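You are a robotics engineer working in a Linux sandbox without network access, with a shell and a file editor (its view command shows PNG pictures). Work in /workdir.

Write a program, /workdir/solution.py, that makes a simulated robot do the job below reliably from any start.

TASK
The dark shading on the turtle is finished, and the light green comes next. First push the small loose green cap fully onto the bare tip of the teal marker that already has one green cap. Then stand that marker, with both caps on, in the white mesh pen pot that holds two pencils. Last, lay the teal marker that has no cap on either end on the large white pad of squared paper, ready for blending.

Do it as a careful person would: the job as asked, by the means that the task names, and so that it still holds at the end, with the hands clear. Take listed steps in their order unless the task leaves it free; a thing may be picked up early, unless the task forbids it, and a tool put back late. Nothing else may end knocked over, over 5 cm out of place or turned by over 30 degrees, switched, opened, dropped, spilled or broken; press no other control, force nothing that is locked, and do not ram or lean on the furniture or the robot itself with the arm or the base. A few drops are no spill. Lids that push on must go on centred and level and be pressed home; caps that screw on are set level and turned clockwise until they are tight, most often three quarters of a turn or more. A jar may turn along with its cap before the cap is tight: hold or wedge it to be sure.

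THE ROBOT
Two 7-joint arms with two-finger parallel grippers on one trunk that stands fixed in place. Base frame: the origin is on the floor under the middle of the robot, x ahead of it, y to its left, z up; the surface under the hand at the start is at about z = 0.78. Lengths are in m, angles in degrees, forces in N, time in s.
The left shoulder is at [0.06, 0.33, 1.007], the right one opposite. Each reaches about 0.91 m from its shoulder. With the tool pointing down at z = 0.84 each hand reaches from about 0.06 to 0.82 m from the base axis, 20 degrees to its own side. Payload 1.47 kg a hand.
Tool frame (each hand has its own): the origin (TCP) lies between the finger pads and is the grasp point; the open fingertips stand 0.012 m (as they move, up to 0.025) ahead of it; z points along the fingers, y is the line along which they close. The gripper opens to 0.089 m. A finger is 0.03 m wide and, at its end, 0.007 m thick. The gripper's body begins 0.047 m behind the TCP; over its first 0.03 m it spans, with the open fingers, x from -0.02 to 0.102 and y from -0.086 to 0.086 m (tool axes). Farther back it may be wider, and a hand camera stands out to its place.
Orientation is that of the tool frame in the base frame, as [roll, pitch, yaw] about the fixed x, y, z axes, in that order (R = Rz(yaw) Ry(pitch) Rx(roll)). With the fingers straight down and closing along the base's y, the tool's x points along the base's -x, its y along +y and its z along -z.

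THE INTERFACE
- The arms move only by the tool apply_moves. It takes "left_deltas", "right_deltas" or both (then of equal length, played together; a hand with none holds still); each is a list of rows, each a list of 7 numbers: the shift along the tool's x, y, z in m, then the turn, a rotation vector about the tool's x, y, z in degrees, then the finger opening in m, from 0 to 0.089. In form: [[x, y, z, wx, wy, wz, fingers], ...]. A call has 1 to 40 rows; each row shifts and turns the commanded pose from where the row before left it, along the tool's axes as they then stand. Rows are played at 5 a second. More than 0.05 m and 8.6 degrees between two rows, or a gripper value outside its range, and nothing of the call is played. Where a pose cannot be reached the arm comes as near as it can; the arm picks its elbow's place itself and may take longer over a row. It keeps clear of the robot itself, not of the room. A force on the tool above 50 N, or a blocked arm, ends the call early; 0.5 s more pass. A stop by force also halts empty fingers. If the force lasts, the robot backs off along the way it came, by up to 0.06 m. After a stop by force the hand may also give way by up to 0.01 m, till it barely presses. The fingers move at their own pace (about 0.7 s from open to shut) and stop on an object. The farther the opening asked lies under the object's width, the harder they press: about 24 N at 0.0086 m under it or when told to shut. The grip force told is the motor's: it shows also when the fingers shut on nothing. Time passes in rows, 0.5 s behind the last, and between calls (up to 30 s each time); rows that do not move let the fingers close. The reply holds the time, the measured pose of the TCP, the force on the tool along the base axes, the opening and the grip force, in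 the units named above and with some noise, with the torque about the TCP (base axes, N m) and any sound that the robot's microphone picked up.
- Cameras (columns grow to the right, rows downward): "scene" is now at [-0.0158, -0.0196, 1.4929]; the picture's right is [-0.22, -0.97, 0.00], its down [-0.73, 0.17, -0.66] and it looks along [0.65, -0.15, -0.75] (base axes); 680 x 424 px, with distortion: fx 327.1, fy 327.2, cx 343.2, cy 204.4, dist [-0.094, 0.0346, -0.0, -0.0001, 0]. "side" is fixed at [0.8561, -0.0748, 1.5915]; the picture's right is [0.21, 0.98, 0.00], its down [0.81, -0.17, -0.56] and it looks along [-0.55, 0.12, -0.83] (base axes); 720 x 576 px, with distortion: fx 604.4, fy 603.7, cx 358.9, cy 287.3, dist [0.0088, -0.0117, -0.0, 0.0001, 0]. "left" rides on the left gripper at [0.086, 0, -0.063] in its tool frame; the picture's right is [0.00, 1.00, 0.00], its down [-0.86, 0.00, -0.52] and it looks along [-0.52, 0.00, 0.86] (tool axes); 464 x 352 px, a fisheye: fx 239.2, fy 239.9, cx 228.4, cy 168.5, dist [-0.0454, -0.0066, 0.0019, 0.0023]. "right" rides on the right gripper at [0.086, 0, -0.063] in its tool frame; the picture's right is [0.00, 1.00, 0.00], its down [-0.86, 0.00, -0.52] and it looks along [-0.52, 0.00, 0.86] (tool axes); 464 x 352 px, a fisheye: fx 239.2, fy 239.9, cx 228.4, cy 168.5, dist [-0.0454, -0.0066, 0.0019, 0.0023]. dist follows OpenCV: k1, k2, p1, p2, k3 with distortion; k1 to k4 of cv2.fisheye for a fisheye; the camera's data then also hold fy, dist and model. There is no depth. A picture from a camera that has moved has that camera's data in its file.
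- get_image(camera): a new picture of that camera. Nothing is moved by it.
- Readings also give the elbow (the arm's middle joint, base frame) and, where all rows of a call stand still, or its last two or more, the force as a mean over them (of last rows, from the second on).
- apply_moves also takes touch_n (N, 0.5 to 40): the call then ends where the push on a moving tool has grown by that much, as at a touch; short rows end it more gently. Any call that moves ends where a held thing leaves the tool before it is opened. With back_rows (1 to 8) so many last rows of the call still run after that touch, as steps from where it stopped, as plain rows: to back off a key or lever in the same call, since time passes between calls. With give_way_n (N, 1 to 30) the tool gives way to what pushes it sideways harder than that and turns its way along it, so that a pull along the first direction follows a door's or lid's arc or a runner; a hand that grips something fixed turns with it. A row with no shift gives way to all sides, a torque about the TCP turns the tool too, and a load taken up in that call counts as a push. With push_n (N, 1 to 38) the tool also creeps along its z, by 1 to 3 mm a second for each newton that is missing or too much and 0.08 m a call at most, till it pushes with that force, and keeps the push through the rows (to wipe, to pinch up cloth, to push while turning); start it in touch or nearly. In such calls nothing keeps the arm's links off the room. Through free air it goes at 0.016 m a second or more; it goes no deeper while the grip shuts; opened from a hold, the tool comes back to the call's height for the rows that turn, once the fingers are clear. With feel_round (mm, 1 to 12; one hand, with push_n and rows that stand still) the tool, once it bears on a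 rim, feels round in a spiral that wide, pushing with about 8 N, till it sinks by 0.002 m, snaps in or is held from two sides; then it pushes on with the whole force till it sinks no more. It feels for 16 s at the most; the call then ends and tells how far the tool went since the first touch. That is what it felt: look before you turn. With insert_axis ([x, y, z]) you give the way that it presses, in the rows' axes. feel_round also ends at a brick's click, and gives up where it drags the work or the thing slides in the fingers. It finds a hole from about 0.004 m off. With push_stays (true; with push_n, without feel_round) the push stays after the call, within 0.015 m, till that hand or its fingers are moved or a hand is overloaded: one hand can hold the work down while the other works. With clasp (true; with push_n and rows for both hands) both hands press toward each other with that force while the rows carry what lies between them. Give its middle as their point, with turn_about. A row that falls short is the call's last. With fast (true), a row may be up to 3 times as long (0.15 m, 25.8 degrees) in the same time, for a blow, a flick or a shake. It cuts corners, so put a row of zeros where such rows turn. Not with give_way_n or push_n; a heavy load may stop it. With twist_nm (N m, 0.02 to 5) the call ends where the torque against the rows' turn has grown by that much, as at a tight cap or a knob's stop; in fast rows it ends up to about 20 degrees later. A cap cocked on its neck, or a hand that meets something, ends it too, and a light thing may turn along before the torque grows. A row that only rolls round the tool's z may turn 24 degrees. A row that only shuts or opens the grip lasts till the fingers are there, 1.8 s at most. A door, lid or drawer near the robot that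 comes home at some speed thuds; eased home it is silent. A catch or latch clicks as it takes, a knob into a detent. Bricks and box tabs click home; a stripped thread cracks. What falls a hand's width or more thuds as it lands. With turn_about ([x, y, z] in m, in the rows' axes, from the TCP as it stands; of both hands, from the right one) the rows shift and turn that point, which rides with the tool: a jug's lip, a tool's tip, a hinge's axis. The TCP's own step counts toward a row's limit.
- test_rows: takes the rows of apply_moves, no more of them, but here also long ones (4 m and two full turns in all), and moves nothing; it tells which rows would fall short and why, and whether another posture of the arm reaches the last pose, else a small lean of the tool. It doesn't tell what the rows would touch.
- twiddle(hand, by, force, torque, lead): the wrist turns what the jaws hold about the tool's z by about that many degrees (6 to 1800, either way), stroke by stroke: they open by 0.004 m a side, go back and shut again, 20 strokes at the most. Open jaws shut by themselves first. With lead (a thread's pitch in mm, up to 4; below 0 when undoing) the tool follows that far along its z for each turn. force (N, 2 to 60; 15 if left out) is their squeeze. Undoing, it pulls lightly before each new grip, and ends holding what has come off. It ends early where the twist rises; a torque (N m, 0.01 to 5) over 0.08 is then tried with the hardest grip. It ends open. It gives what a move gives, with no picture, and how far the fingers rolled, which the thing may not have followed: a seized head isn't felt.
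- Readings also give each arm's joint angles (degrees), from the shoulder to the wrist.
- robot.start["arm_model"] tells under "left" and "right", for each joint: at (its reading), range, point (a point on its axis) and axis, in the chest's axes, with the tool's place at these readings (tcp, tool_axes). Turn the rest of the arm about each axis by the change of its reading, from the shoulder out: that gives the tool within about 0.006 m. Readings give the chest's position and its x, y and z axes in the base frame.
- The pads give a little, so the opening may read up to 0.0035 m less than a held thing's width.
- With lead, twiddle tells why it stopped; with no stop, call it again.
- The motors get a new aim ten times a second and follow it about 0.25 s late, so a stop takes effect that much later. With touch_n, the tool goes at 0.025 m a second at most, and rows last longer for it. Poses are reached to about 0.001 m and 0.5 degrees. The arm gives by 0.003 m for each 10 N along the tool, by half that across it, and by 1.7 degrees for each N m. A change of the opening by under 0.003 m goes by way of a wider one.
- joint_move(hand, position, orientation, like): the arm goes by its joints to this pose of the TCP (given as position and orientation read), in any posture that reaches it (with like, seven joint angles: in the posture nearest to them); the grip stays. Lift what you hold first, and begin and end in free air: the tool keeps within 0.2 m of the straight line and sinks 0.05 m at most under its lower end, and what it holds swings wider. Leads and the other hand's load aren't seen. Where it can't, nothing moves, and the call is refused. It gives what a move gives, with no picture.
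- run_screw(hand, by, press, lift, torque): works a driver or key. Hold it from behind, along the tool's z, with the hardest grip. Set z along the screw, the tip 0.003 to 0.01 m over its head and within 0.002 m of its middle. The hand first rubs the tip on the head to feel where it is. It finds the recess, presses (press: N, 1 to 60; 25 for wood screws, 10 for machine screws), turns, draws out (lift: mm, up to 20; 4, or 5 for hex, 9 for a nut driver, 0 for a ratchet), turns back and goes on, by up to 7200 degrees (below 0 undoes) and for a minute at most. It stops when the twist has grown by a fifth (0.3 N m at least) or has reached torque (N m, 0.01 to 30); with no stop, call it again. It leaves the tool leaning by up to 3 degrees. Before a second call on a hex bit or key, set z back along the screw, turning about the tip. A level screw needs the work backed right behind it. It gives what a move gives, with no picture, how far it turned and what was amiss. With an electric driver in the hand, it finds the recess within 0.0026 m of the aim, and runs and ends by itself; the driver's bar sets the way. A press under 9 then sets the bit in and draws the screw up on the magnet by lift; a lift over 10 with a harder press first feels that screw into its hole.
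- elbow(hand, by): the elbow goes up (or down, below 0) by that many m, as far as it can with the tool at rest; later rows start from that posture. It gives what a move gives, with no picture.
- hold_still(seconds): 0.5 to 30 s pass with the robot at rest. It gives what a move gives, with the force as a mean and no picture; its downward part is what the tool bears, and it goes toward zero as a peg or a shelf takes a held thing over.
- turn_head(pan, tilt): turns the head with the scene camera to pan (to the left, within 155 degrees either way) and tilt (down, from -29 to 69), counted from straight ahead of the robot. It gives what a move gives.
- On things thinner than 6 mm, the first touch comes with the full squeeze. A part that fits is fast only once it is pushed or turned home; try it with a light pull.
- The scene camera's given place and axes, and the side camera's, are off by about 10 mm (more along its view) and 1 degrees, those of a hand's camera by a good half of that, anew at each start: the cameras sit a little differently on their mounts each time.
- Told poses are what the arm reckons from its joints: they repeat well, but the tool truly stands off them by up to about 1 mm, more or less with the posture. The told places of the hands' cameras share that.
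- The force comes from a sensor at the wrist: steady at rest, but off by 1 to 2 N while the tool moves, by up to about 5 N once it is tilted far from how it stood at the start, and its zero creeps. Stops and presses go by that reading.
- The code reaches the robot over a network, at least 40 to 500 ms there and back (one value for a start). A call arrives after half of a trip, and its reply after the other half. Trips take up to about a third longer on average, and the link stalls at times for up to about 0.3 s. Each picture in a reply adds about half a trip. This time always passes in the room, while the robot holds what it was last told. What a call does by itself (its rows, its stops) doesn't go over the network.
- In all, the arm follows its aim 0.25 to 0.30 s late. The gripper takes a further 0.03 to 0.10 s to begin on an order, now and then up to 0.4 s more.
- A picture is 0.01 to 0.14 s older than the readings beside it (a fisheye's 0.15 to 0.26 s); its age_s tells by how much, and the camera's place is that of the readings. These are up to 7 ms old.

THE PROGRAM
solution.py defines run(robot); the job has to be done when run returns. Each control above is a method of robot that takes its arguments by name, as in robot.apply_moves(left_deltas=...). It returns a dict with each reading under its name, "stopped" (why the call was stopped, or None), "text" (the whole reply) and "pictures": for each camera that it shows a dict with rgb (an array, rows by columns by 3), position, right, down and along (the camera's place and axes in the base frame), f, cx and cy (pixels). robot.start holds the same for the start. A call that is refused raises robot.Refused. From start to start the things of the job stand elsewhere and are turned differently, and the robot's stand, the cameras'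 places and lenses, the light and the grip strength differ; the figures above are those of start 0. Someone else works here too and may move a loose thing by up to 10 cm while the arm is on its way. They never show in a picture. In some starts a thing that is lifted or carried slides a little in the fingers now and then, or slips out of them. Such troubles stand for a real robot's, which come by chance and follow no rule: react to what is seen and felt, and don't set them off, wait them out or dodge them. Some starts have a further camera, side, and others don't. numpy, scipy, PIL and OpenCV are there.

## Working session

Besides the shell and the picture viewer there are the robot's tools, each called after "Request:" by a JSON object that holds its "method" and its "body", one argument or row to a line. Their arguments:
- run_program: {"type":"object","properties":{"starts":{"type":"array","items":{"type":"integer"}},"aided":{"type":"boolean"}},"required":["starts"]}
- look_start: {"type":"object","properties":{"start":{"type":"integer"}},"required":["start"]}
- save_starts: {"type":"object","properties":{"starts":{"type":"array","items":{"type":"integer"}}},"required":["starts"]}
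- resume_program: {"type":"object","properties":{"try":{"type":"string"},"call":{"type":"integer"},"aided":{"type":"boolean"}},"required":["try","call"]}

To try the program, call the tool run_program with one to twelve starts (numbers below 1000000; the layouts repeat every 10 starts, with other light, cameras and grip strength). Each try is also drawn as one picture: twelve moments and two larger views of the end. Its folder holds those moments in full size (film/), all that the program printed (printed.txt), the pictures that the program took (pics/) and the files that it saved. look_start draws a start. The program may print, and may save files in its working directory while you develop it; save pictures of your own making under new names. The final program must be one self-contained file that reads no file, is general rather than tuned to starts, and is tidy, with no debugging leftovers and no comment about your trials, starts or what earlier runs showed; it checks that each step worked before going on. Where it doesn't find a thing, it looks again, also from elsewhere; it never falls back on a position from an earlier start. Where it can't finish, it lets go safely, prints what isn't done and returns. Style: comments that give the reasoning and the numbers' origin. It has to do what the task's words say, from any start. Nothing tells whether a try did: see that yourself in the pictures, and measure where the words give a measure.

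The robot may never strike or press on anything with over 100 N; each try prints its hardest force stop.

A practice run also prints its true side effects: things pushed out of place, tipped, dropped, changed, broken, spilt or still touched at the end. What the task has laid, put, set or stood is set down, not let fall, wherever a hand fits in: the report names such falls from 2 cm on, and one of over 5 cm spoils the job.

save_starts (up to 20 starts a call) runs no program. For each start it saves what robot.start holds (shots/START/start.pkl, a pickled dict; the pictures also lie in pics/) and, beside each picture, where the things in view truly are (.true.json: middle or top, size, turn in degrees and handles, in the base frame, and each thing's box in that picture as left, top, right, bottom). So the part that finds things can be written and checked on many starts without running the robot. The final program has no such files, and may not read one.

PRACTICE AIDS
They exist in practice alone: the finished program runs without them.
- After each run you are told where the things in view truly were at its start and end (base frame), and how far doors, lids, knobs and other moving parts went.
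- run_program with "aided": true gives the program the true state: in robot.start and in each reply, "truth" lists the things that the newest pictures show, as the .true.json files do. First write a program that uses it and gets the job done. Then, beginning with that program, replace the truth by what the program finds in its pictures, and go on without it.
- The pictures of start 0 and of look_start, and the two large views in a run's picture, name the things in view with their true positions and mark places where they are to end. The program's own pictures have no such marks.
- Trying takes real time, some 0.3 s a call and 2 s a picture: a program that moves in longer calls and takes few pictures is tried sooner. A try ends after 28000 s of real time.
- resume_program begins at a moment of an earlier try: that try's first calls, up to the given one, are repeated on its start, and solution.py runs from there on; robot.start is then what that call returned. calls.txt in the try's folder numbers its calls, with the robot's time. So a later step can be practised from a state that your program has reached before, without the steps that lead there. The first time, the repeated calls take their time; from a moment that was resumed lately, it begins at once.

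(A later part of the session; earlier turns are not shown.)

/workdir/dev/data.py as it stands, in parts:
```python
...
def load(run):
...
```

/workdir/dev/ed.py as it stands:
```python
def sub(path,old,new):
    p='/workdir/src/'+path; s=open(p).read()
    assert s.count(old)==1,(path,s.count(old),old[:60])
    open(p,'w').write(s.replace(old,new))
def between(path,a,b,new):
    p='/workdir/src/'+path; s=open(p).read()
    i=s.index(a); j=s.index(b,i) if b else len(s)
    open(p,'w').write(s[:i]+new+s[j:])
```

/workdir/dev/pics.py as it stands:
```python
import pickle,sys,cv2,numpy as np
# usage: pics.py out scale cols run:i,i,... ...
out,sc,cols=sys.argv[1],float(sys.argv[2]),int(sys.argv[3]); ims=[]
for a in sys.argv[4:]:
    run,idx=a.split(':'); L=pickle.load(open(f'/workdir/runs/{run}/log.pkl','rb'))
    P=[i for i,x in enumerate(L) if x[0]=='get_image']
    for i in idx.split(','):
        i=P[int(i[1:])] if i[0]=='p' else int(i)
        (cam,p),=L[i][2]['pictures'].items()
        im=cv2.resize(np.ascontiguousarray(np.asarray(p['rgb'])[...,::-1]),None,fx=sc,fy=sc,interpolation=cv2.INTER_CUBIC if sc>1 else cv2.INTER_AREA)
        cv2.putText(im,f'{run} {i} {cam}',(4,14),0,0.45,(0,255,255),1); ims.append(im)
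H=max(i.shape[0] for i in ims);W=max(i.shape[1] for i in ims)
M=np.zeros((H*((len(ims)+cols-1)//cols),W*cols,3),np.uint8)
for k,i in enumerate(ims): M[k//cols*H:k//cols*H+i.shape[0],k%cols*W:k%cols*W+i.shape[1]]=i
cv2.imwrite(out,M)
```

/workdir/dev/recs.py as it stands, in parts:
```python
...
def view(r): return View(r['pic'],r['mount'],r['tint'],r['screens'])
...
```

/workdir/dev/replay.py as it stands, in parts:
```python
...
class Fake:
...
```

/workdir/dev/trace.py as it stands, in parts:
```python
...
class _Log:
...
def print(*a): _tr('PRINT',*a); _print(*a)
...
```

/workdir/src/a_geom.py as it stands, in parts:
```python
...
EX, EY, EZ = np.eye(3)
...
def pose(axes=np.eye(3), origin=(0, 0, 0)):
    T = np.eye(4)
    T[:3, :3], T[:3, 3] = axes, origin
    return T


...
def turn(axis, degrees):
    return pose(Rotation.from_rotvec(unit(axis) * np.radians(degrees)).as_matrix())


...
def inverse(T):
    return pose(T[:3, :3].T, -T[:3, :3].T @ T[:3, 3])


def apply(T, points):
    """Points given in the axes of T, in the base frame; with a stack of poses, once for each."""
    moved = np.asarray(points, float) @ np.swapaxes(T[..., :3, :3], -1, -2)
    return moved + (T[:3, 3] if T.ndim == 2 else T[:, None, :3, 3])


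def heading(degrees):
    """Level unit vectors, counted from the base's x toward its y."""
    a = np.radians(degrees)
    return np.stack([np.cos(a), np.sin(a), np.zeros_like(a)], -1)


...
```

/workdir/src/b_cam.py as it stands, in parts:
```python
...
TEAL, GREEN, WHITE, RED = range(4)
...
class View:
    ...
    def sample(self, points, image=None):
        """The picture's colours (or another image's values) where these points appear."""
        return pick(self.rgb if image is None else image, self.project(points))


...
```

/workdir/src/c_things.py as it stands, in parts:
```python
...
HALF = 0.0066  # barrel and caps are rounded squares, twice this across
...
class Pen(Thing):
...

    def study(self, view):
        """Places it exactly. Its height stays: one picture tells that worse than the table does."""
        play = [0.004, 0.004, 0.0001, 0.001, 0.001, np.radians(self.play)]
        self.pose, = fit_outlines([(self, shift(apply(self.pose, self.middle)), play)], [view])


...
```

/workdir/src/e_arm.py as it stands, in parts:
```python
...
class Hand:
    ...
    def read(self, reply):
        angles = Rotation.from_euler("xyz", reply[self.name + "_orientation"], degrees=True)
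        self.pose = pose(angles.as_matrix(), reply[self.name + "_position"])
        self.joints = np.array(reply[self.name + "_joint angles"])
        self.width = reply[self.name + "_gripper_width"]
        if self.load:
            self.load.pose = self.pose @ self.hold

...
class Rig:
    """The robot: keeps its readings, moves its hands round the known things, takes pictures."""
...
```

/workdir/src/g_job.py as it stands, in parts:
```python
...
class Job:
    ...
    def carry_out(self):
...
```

```bash
cd /workdir/dev && python3 - <<'E'
from ed import *
sub('c_things.py','''    def study(self, view):
        """Its outline is the same from both ends; the grooves tell them apart. Seen steeply, as on a cap
        that stands, they may not show at all, but a cap hardly ever comes to stand mouth up."""
        super().study(view)
''','''    def twist(self, view):
        """By how many degrees a cap that stands is turned from its pose; fingers would jam on its corners.
        Of a ring just outside its flats, only the four corners are green both at its top and at its foot."""
        angles = np.arange(0, 360, 5)
        rings = heading(angles)[:, None, None] * np.linspace(HALF, 0.009, 9)[:, None, None] + np.outer(self.ends, EZ)
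        green = view.sample(apply(self.pose, rings), view.colours)[..., GREEN].min(2).mean(1)
        return np.angle(-green @ np.exp(4j * np.radians(angles)), deg=True) / 4

    def study(self, view):
        """Its outline is the same from both ends; the grooves tell them apart. Seen steeply, as on a cap
        that stands, they may not show at all, but a cap hardly ever comes to stand mouth up."""
        super().study(view)
        if abs(self.pose[2, 2]) > 0.7:
            self.pose = self.pose @ turn(EZ, self.twist(view))
''')
E
cat > t45.py <<'E'
import sys,glob; sys.argv=['x','019']
exec(open('replay.py').read().split('look=S.Rig.look')[0])
import cv2
b0=S.Job.places_on_pad; ims=[]
def pp(s):
    P,c=b0(s); mid=S.apply(S.inverse(s.pad.pose)@P[::8],[s.bare.middle])[:,0]; r=np.hypot(*mid[:,:2].T)*1e3
    if '108' in run or '104' in run: print(run,F.i,'card',None if s.pad.card is None else (np.round(s.pad.card[:2,3]*1e3),round(np.degrees(np.arctan2(s.pad.card[1,0],s.pad.card[0,0])))),'r',np.round(r[:40:4]),'c',np.round(c[::32],1))
    return P,c
S.Job.places_on_pad=pp
for run in ('019_start104','019_start108'):
    L=pickle.load(open(f'/workdir/runs/{run}/log.pkl','rb')); F=Fake(L); S._L=S._Log(F)
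    try: S.Job(S._L).carry_out()
    except End: pass
E
python3 t45.py; python3 pics.py /tmp/a.png 1 3 019_start108:p-1,p-2 019_start104:p-1
```

```text
019_start104 67 card (array([-6., 31.]), -53) r [43. 49. 39. 45. 38. 57. 46. 43. 54. 49.] c [0.2 0.5 0.7 0.9 1.  1.1 1.2 1.2 1.2 1.3]
019_start104 74 card (array([-6., 31.]), -53) r [43. 49. 39. 45. 38. 57. 46. 43. 54. 49.] c [0.2 0.5 0.7 0.9 1.  1.1 1.2 1.2 1.2 1.3]
019_start104 77 card (array([-6., 32.]), -54) r [40. 47. 38. 47. 62. 46. 61. 35. 49. 52.] c [0.2 0.5 0.8 0.8 1.  1.1 1.2 1.2 1.2 1.3]
019_start108 70 card (array([-7., 34.]), -54) r [40. 47. 38. 47. 39. 46. 35. 57. 46. 51.] c [0.2 0.5 0.8 0.9 1.1 1.2 1.2 1.3 1.3 1.3]
019_start108 77 card (array([-7., 34.]), -54) r [40. 47. 38. 47. 39. 46. 35. 57. 46. 51.] c [0.2 0.5 0.8 0.9 1.1 1.2 1.2 1.3 1.3 1.3]
019_start108 80 card (array([-7., 32.]), -54) r [43. 49. 43. 40. 52. 56. 46. 51. 61. 43.] c [0.2 0.5 0.8 1.  1.  1.1 1.2 1.2 1.3 1.4]
```

View /tmp/a.png

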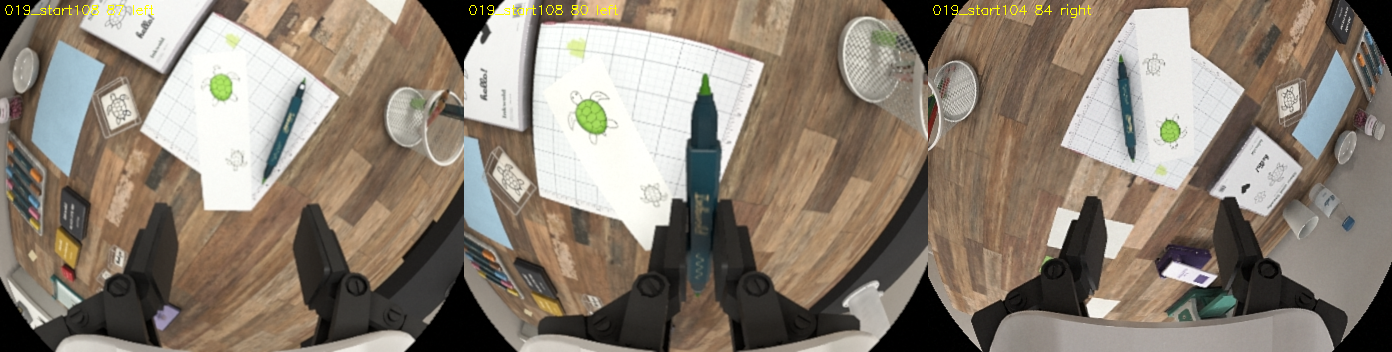

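```bash
cd /workdir && wc -l src/*.py && cat dev/build.sh && grep -n "def places_on_pad" -A60 src/*.py
```

```text
  192 src/a_geom.py
  195 src/b_cam.py
  322 src/c_things.py
   75 src/d_see.py
  274 src/e_arm.py
  222 src/f_find.py
  428 src/g_job.py
 1708 total
#!/bin/bash
# usage: build.sh [extra dev files]
cd /workdir; cat src/*.py "$@" > solution.py; python -c "import solution" && wc -l solution.py
src/g_job.py:374:    def places_on_pad(self):
src/g_job.py-375-        """Poses of the marker flat on the pad, and a cost for coming near its edges or the card."""
src/g_job.py-376-        pad, z = self.pad, np.linspace(*self.bare.ends, 9)
src/g_job.py-377-        grid = np.arange(-0.08, 0.081, 0.005)
src/g_job.py-378-        x, y, yaw = [a.ravel() for a in np.meshgrid(grid, grid, np.arange(0, 180, 5))]
src/g_job.py-379-        points = np.column_stack([x, y, 0 * x])[:, None] + heading(yaw)[:, None] * (z - z.mean())[:, None]
src/g_job.py-380-        room = edge = PAD_SIDE / 2 - np.abs(points).max((1, 2))
src/g_job.py-381-        if pad.card is not None:
src/g_job.py-382-            outside = np.abs(apply(inverse(pad.card), points)[..., :2]) - [CARD_LENGTH / 2, CARD_WIDTH / 2]
src/g_job.py-383-            room = np.minimum(edge, outside.max(2).min(1) - HALF)
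src/g_job.py-384-        cost = np.where(edge > 0.008, (room.max() - room) / 0.005 + np.hypot(x, y) * 5, np.inf)
src/g_job.py-385-        best = np.argsort(cost)[:40]
src/g_job.py-386-        places = [pad.pose @ frame([x[i], y[i], HALF], heading(yaw[i] + flip), EZ) @ turn(EZ, roll) @ shift(-self.bare.middle)
src/g_job.py-387-                  for i in best for flip in (0, 180) for roll in (0, 90, 180, 270)]
src/g_job.py-388-        return np.array(places), np.repeat(cost[best], 8)
src/g_job.py-389-
src/g_job.py-390-    def lay_marker(self):
src/g_job.py-391-        self.deliver(self.bare, self.pad, self.places_on_pad, 0.09)
src/g_job.py-392-        if not self.finder.lies_on(self.bare, self.pad):
src/g_job.py-393-            raise Mishap("the marker isn't seen lying on the pad")
src/g_job.py-394-
src/g_job.py-395-    # ------------------------------------------------------------ all of it
src/g_job.py-396-
src/g_job.py-397-    def start_afresh(self):
src/g_job.py-398-        """Empties both hands and takes them to rest, each as far as it goes."""
src/g_job.py-399-        for action, hand in itertools.product((self.put_down, self.rig.withdraw), self.rig.hands):
src/g_job.py-400-            try:
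src/g_job.py-401-                action(hand)
src/g_job.py-402-            except Mishap as mishap:
src/g_job.py-403-                print("While clearing the hands:", mishap)
src/g_job.py-404-
src/g_job.py-405-    def carry_out(self):
src/g_job.py-406-        rig = self.rig
src/g_job.py-407-        steps = [("getting the cameras ready", self.finder.get_ready), ("capping the marker", self.cap_marker),
src/g_job.py-408-                 ("standing it in the pot", self.stand_marker), ("laying the other marker on the pad", self.lay_marker)]
src/g_job.py-409-        searches = 0
src/g_job.py-410-        while steps and rig.mishaps < 12 and searches < 3:
src/g_job.py-411-            try:
src/g_job.py-412-                for hand in sorted(rig.hands, key=lambda hand: bool(hand.load)):
src/g_job.py-413-                    if hand.tangled:
src/g_job.py-414-                        rig.untangle(hand)
src/g_job.py-415-                steps[0][1]()
src/g_job.py-416-                steps, rig.mishaps = steps[1:], 0
src/g_job.py-417-            except Mishap as mishap:
src/g_job.py-418-                print(f"While {steps[0][0]}: {mishap}.")
src/g_job.py-419-                rig.mishaps += 1
src/g_job.py-420-                searches += isinstance(mishap, Missing)
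src/g_job.py-421-                if rig.mishaps % 4 == 0:
src/g_job.py-422-                    self.start_afresh()
src/g_job.py-423-        self.start_afresh()
src/g_job.py-424-        print("Not done: " + ", ".join(name for name, _ in steps) + "." if steps else "The job is done.")
src/g_job.py-425-
src/g_job.py-426-
src/g_job.py-427-def run(robot):
src/g_job.py-428-    Job(robot).carry_out()
```

```bash
cd /workdir && cat src/a_geom.py src/b_cam.py
```

```text
"""Caps a marker, stands it in the pen pot and lays the other marker on the pad.

The hand cameras are first calibrated on the grain of the table. Each thing is then found by fitting
a model of its shape and colours to their pictures, and is looked at again just before a hand acts
on it. One hand holds the marker out while the other presses the cap on. Each step is checked; after
a mishap the step starts anew from what the hands hold and the cameras see by then.
"""

import functools
import itertools

import cv2
import numpy as np
from scipy import ndimage
from scipy.spatial.distance import cdist
from scipy.spatial.transform import Rotation

# ---------------------------------------------------------------- geometry
# Poses are 4 x 4 matrices in the base frame, lengths are in m.

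EX, EY, EZ = np.eye(3)


def unit(v):
    v = np.asarray(v, float)
    return v / (np.linalg.norm(v, axis=-1, keepdims=True) + 1e-12)


def pose(axes=np.eye(3), origin=(0, 0, 0)):
    T = np.eye(4)
    T[:3, :3], T[:3, 3] = axes, origin
    return T


def shift(v):
    return pose(origin=v)


def turn(axis, degrees):
    return pose(Rotation.from_rotvec(unit(axis) * np.radians(degrees)).as_matrix())


def frame(origin, z, y):
    """The pose at origin with this z axis and with its y axis as near to y as can be."""
    z = unit(z)
    y = unit(y - z * np.dot(y, z))
    return pose(np.column_stack([np.cross(y, z), y, z]), origin)


def nudge(v):
    """The pose made of a shift v[:3] and a rotation vector v[3:6] (radians)."""
    return pose(cv2.Rodrigues(np.asarray(v[3:6], float))[0], v[:3])


def inverse(T):
    return pose(T[:3, :3].T, -T[:3, :3].T @ T[:3, 3])


def apply(T, points):
    """Points given in the axes of T, in the base frame; with a stack of poses, once for each."""
    moved = np.asarray(points, float) @ np.swapaxes(T[..., :3, :3], -1, -2)
    return moved + (T[:3, 3] if T.ndim == 2 else T[:, None, :3, 3])


def heading(degrees):
    """Level unit vectors, counted from the base's x toward its y."""
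    a = np.radians(degrees)
    return np.stack([np.cos(a), np.sin(a), np.zeros_like(a)], -1)


def planar(spots, yaws):
    """A stack of level poses: each yaw at each spot."""
    T = np.tile([turn(EZ, yaw) for yaw in yaws], (len(spots), 1, 1))
    T[:, :3, 3] = np.repeat(spots, len(yaws), 0)
    return T


def difference(A, B):
    """How far pose B is from pose A: (m, degrees)."""
    D = inverse(A) @ B
    return np.linalg.norm(D[:3, 3]), np.degrees(Rotation.from_matrix(D[:3, :3]).magnitude())


def downward(position, yaw, lean=(0, 0)):
    """A tool pose with the fingers down and the camera looking toward the heading yaw.
    lean (degrees) swings the fingers toward the base's x and y."""
    R = Rotation.from_rotvec([lean[1], -lean[0], 0], degrees=True) * Rotation.from_euler("xyz", [180, 0, 180 + yaw], degrees=True)
    return pose(R.as_matrix(), position)


def move_balls(poses, balls):
    """Shapes are covered by balls: rows of x, y, z, radius. Places them as apply places points."""
    centres = apply(np.asarray(poses), balls[:, :3])
    return np.concatenate([centres, balls[:, 3:] + 0 * centres[..., :1]], -1)


def gaps(stack, others):
    """For each set of balls in a stack, its least gap to the other balls."""
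    return np.array([(cdist(own[:, :3], others[:, :3]) - own[:, 3:] - others[:, 3]).min(initial=1) for own in stack])


def lowest(stack):
    """For each set of balls in a stack, the height of its lowest point."""
    return (stack[..., 2] - stack[..., 3]).min(-1)


def to_segment(points, a, b):
    """Distances of points from the straight piece a-b."""
    s = np.clip((points - a) @ (b - a) / np.dot(b - a, b - a), 0, 1)
    return np.linalg.norm(points - a - s[..., None] * (b - a), axis=-1)


def climb(score, T, middle, normal, reach, angle, count=5):
    """The best-scoring pose near T on ever finer grids. It slides in the plane with this normal by
    about reach, and turns in it about its own point middle by about angle."""
    for scale in 0.5 ** np.arange(4):
        steps = np.linspace(-scale, scale, count if scale == 1 else 5)
        plane = frame(apply(T, middle), normal, np.eye(3)[np.abs(normal).argmin()])
        spots = np.array(list(itertools.product(steps * reach, steps * reach, [0])))
        poses = plane @ planar(spots, np.unique(steps * angle)) @ inverse(plane) @ T
        scores = score(poses)
        T = poses[scores.argmax()]
    return scores.max(), T


def robust_fit(residuals, x, spread, tolerance, steps=4):
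    """Gauss-Newton fit of x, which is expected at 0 within spread. The residuals come in units of
    their noise; those well beyond tolerance are mismatches and count little."""
    for _ in range(steps):
        r = residuals(x)
        J = np.column_stack([(residuals(x + 0.01 * d) - r) / 0.01 for d in np.diag(spread)])
        weight = 1 / (1 + (r / tolerance) ** 2)
        x = x - spread * np.linalg.solve(J.T * weight @ J + np.eye(len(x)), J.T @ (weight * r) + x / spread)
    return x


# ---------------------------------------------------------------- arm kinematics

class Chain:
    """The joints of one arm, from robot.start["arm_model"]; works on many postures at once."""

    def __init__(self, model, chest):
        self.zero = np.radians(model["at"])
        # With the forearm rolled further than this, or the wrist bent backward, the arm's postures are hard to foresee.
        self.limits = np.array(model["range"])
        self.limits[4], self.limits[5, 0] = (-115, 115), 0
        self.points = apply(chest, model["point"])
        self.axes = unit(model["axis"]) @ chest[:3, :3].T
        self.tool = chest @ pose(Rotation.from_matrix(np.transpose(model["tool_axes"])).as_matrix(), model["tcp"])

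    def forward(self, q):
        """Tool poses, joint places and joint axes for postures q (n x 7, radians)."""
        R, t = np.tile(np.eye(3), (len(q), 1, 1)), np.zeros((len(q), 3))
        points, axes = [], []
        for i in range(7):
            points.append(R @ self.points[i] + t)
            axes.append(R @ self.axes[i])
            R = R @ Rotation.from_rotvec((q[:, i:i + 1] - self.zero[i]) * self.axes[i]).as_matrix()
            t = points[-1] - R @ self.points[i]
        T = np.tile(np.eye(4), (len(q), 1, 1))
        T[:, :3, :3], T[:, :3, 3] = R @ self.tool[:3, :3], R @ self.tool[:3, 3] + t
        return T, np.stack(points, 1), np.stack(axes, 1)

    def solve(self, goals, start):
        """Postures for tool poses, and a strain for each: about 0 if easy, infinite if out of reach.
        The arm has a joint to spare and moves its joints as little as it can, so the posture
        nearest to start is the one it will take. Postures are in degrees."""
        goals, start = np.array(goals), np.radians(start)
        q = np.tile(start, (len(goals), 1))
        # A first guess: swing the shoulder toward the goal and leave the rest of the turn to the last joint.
        out, now = goals[:, :2, 3] - self.points[0, :2], self.forward(q[:1])[0][0, :2, 3] - self.points[0, :2]
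        q[:, 0] += self.axes[0, 2] * (np.arctan2(out[:, 1], out[:, 0]) - np.arctan2(now[1], now[0]))
        T, _, axes = self.forward(q)
        D = T[:, :3, :3].transpose(0, 2, 1) @ goals[:, :3, :3]
        q[:, 6] += np.sum(axes[:, 6] * T[:, :3, 2], 1) * np.arctan2(D[:, 1, 0] - D[:, 0, 1], D[:, 0, 0] + D[:, 1, 1])
        lever, pull = 0.2, 0.003 ** 2  # weigh a turn against a shift, and staying near start against both
        for _ in range(22):
            q[:, 6] = (q[:, 6] + np.pi) % (2 * np.pi) - np.pi
            T, points, axes = self.forward(q)
            spin = Rotation.from_matrix(goals[:, :3, :3] @ T[:, :3, :3].transpose(0, 2, 1)).as_rotvec()
            miss = np.hstack([goals[:, :3, 3] - T[:, :3, 3], lever * spin])
            Jt = np.concatenate([np.cross(axes, T[:, None, :3, 3] - points), lever * axes], 2)
            damping = 3 * pull + 0.3 * np.sum(miss ** 2, 1)
            q = q + np.linalg.solve(Jt @ Jt.transpose(0, 2, 1) + damping[:, None, None] * np.eye(7),
                                    Jt @ miss[..., None] + pull * (start - q)[..., None])[..., 0]
        q = np.degrees(q)
        spare = np.minimum(q - self.limits[:, 0], self.limits[:, 1] - q).min(1)
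        # Shoulder to wrist is 0.649 m with the arm straight; it moves badly over the last few cm.
        stretch = np.linalg.norm(points[:, 4] - points[:, 0], axis=1)
        strain = 3 * np.maximum(0, 1 - spare / 35) ** 2 + (np.maximum(0, stretch - 0.58) / 0.05) ** 2
        strain[(np.linalg.norm(miss, axis=1) > 0.002) | (spare < 4) | (stretch > 0.638)] = np.inf
        return q, strain


# ---------------------------------------------------------------- cameras

TEAL, GREEN, WHITE, RED = range(4)


def ramp(value, none, full):
    return np.clip((value - none) / (full - none), 0, 1)


def log_colour(rgb):
    """log(R / G), log(B / G) and log G: light and shade change only the last. 6 tames the grain of black."""
    r, g, b = np.moveaxis(np.log(rgb + 6), -1, 0)
    return np.stack([r - g, b - g, g], -1)


def wood_tint(views, table):
    """The middling colour of the work area, which is the wood's as this camera renders it."""
    points = Chart((0.3, -0.45), (0.7, 0.45), table, 0.005).points
    return np.median(np.vstack([log_colour(view.sample(points)[view.shows(points)]) for view in views]), 0)


class View:
    """One picture with its camera. mount is what calibration found to add to the told pose, tint is
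    the wood's colour in this camera, screens are boxes (pose, corner, opposite corner) that hide things."""

    def __init__(self, picture, mount=np.eye(4), tint=None, screens=()):
        self.rgb, self.tint, self.screens = np.asarray(picture["rgb"], np.float32), tint, screens
        axes = np.column_stack([picture["right"], picture["down"], picture["along"]])
        self.told = pose(Rotation.from_matrix(axes).as_matrix(), picture["position"])
        self.pose = self.told @ mount
        self.focal = np.array([picture["f"], picture.get("fy", picture["f"])])
        self.centre = np.array([picture["cx"], picture["cy"]])
        self.dist = np.concatenate([picture.get("dist", []), np.zeros(5)])
        self.fisheye = picture.get("model") == "fisheye"

    def colours(self):
        """How surely each pixel is TEAL, GREEN, WHITE and RED, from 0 to 1. With white paper at (0, 0),
        (log R/G, log B/G) measures (0.18, -0.19) for the wood, (-0.1 to -0.8, 0.1) for a barrel,
        (-0.3, -1) for a cap and (1, -0.1) for the red pencil."""
        u, v, light = np.moveaxis(log_colour(cv2.GaussianBlur(self.rgb, (0, 0), 0.6)) - self.tint, -1, 0)
        # The exposure changes from picture to picture, so brightness is counted from the wood in this one.
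        light = light - np.median(np.append(light[np.hypot(u, v) < 0.08], 0))
        u, v = u + 0.18, v - 0.19
        teal = ramp(u, -0.02, -0.18) * ramp(v, -0.32, -0.18) * ramp(light, 0.35, 0.05) * ramp(light, -2.2, -1.8)
        green = ramp(v, -0.25, -0.55) * ramp(u, 0.02, -0.12)
        white = ramp(light + v, -0.15, 0.35) * ramp(np.hypot(u, v), 0.24, 0.12)
        return np.float32(np.stack([teal, green, white, ramp(u, 0.3, 0.6) * ramp(v, -0.45, -0.3)], -1))

    def _stretch(self, angle):
        k = self.dist
        return angle * (1 + k[0] * angle ** 2 + k[1] * angle ** 4 + k[2] * angle ** 6 + k[3] * angle ** 8)

    def project(self, points):
        """Pixels of points; far outside the picture for those the lens doesn't take in."""
        P = (np.asarray(points) - self.pose[:3, 3]) @ self.pose[:3, :3]
        radius = np.linalg.norm(P[..., :2], axis=-1, keepdims=True) + 1e-12
        angle = np.arctan2(radius, P[..., 2:])
        if self.fisheye:
            flat = P[..., :2] / radius * self._stretch(angle)
        else:
            k1, k2, p1, p2, k3 = self.dist[:5]
            x, y = np.moveaxis(P[..., :2] / np.maximum(P[..., 2:], 1e-3), -1, 0)
            r2 = x * x + y * y
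            gain = 1 + r2 * (k1 + r2 * (k2 + r2 * k3))
            flat = np.stack([x * gain + 2 * p1 * x * y + p2 * (r2 + 2 * x * x),
                             y * gain + p1 * (r2 + 2 * y * y) + 2 * p2 * x * y], -1)
        # The fisheyes' image circle ends a little over 1 rad from the axis.
        return np.where(angle < 1.02, flat * self.focal + self.centre, -1e3)

    def rays(self, pixels):
        """Directions of a fisheye's pixels in the camera's own axes."""
        flat = (pixels - self.centre) / self.focal
        radius = np.linalg.norm(flat, axis=-1, keepdims=True) + 1e-12
        angles = np.linspace(0, 1.4, 700)
        angle = np.interp(radius, self._stretch(angles), angles)
        return np.concatenate([flat / radius * np.sin(angle), np.cos(angle)], -1)

    def depth(self):
        """How far each pixel sees before a screen is in the way; 0 along the picture's border."""
        depth = np.pad(np.full(np.array(self.rgb.shape[:2]) - 6, 9, np.float32), 3)
        if self.screens:
            rays = np.float32(self.rays(np.indices(depth.shape[::-1]).T)).reshape(-1, 3).T
        for T, low, high in self.screens:
            camera = np.float32(inverse(T) @ self.pose)
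            a, b = (np.float32([low, high])[..., None] - camera[:3, 3:]) / (camera[:3, :3] @ rays + 1e-9)
            enter, leave = np.minimum(a, b).max(0), np.maximum(a, b).min(0)
            depth = np.minimum(depth, np.where((0 < enter) & (enter < leave), enter, 9).reshape(depth.shape))
        return depth

    def shows(self, points):
        """Which points lie in the picture and aren't behind a screen."""
        return self.sample(points, cv2.erode(self.depth, np.ones((3, 3)))) > np.linalg.norm(points - self.pose[:3, 3], axis=-1)

    def sample(self, points, image=None):
        """The picture's colours (or another image's values) where these points appear."""
        return pick(self.rgb if image is None else image, self.project(points))


def pick(image, pixels):
    """Bilinear values of an image at pixels (... x 2); 0 outside."""
    grid = np.asarray(pixels, np.float32)
    flat = grid.reshape(-1, 2)
    padded = np.resize(flat, (len(flat) // 512 + 1, 512, 2))  # cv2.remap limits each side's length
    values = cv2.remap(image, padded, None, cv2.INTER_LINEAR)
    return values.reshape((-1,) + image.shape[2:])[:len(flat)].reshape(grid.shape[:-1] + image.shape[2:])


class Chart:
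    """A level grid of points (rows along x, columns along y) on which pictures are laid flat."""

    def __init__(self, low, high, z, step):
        self.low, self.step, self.z = np.asarray(low, float), step, z
        count = np.round((np.asarray(high) - self.low) / step).astype(int) + 1
        self.points = self.place(np.moveaxis(np.indices(count), 0, -1))

    def place(self, cells):
        xy = self.low + np.asarray(cells) * self.step
        return np.concatenate([xy, np.full(xy.shape[:-1] + (1,), self.z)], -1)


def match_grain(a, b, table, reach):
    """Rays of two views that meet the same bit of wood grain, found by correlating patches of
    both pictures laid flat on the table; reach is the largest shift looked for, in chart cells."""
    middle = (a.pose[:2, 3] + b.pose[:2, 3]) / 2
    chart = Chart(middle - 0.3, middle + 0.3, table, 0.0012)
    flat, both = [], True
    for view in (a, b):
        pixels = view.project(chart.points)
        grey = np.log(pick(view.rgb, pixels).mean(-1) + 20)
        flat.append(cv2.GaussianBlur(grey, (0, 0), 0.9) - cv2.GaussianBlur(grey, (0, 0), 5))
        # The camera's own fingers begin just under the picture's middle.
        both = both & np.all((pixels > 2) & (pixels < [view.rgb.shape[1] - 3, view.centre[1] + 0.12 * view.focal[1]]), -1)
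    half = 16
    rim = half + reach
    both = ndimage.minimum_filter(both, 2 * half + 5)
    here, there = [], []
    for i, j in itertools.product(range(rim, len(both) - rim, 14), repeat=2):
        if not both[i, j]:
            continue
        score = cv2.matchTemplate(flat[1][i - rim:i + rim + 1, j - rim:j + rim + 1],
                                  flat[0][i - half:i + half + 1, j - half:j + half + 1], cv2.TM_CCOEFF_NORMED)
        u, v = np.unravel_index(score.argmax(), score.shape)
        if score[u, v] < 0.65 or min(u, v) == 0 or max(u, v) == 2 * reach:
            continue
        s = score[u - 1:u + 2, v - 1:v + 2]
        twist = (s[2, 2] - s[2, 0] - s[0, 2] + s[0, 0]) / 4
        bend = np.array([[s[2, 1] - 2 * s[1, 1] + s[0, 1], twist], [twist, s[1, 2] - 2 * s[1, 1] + s[1, 0]]])
        if np.linalg.eigvalsh(bend).max() > -0.03:  # a patch with one straight edge slides along it
            continue
        here.append([i, j])
        there.append([i + u - reach, j + v - reach] - np.linalg.solve(bend, [s[2, 1] - s[0, 1], s[1, 2] - s[1, 0]]) / 2)
    return [unit(apply(inverse(view.pose), chart.place(np.reshape(cells, (-1, 2))))) for view, cells in ((a, here), (b, there))]


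def calibrate(groups, table):
    """Finds how each hand camera truly sits, and the table's height, from groups of views of the
    table (one group a camera): only the right values make the grain of all views coincide.
    Gives the mounts, the height and for each camera the number of patches that agree."""
    views = [(k, view) for k, group in enumerate(groups) for view in group]
    # The unknowns and their told errors: each mount (6 mm, 0.6 degrees), each view's arm pose
    # (under 1 mm) and last the table's height.
    spread = np.array([0.006, 0.006, 0.006, 0.01, 0.01, 0.01] * len(groups)
                      + [0.0004, 0.0004, 0.0004, 0.001, 0.001, 0.001] * len(views) + [0.003])
    x = np.zeros(len(spread))

    def poses(x):
        parts = [nudge(v) for v in x[:-1].reshape(-1, 6)]
        return [view.told @ parts[k] @ parts[len(groups) + i] for i, (k, view) in enumerate(views)]

    def misses(x):
        """Where the two rays of each match meet the table apart, in pixels (of about 1/240 rad)."""
        found, Ts = [], poses(x)
        for pair, rays in matches:
            ends, heights = [], [Ts[i][2, 3] - table - x[-1] for i in pair]
            for i, ray, height in zip(pair, rays, heights):
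                d = ray @ Ts[i][:3, :3].T
                ends.append(Ts[i][:2, 3] - d[:, :2] * height / d[:, 2:])
            found.append((ends[0] - ends[1]) / np.mean(heights) * 240)
        return found

    pairs = [(i, j) for i, j in itertools.combinations(range(len(views)), 2) if views[i][0] == views[j][0]]
    for reach, noises in ((28, (10, 3, 1)), (6, (1, 0.5)), (3, (0.5,))):
        matches = [((i, j), match_grain(views[i][1], views[j][1], table + x[-1], reach)) for i, j in pairs]
        for noise in noises:
            x = robust_fit(lambda v: np.concatenate(misses(v)).ravel() / noise, x, spread, 1, 3)
        for (_, view), T in zip(views, poses(x)):
            view.pose = T
    agreed = np.zeros(len(groups), int)
    for ((i, _), _), miss in zip(matches, misses(x)):
        agreed[views[i][0]] += np.sum(np.linalg.norm(miss, axis=1) < 0.8)
    return [nudge(v) for v in x[:6 * len(groups)].reshape(-1, 6)], table + x[-1], agreed
```

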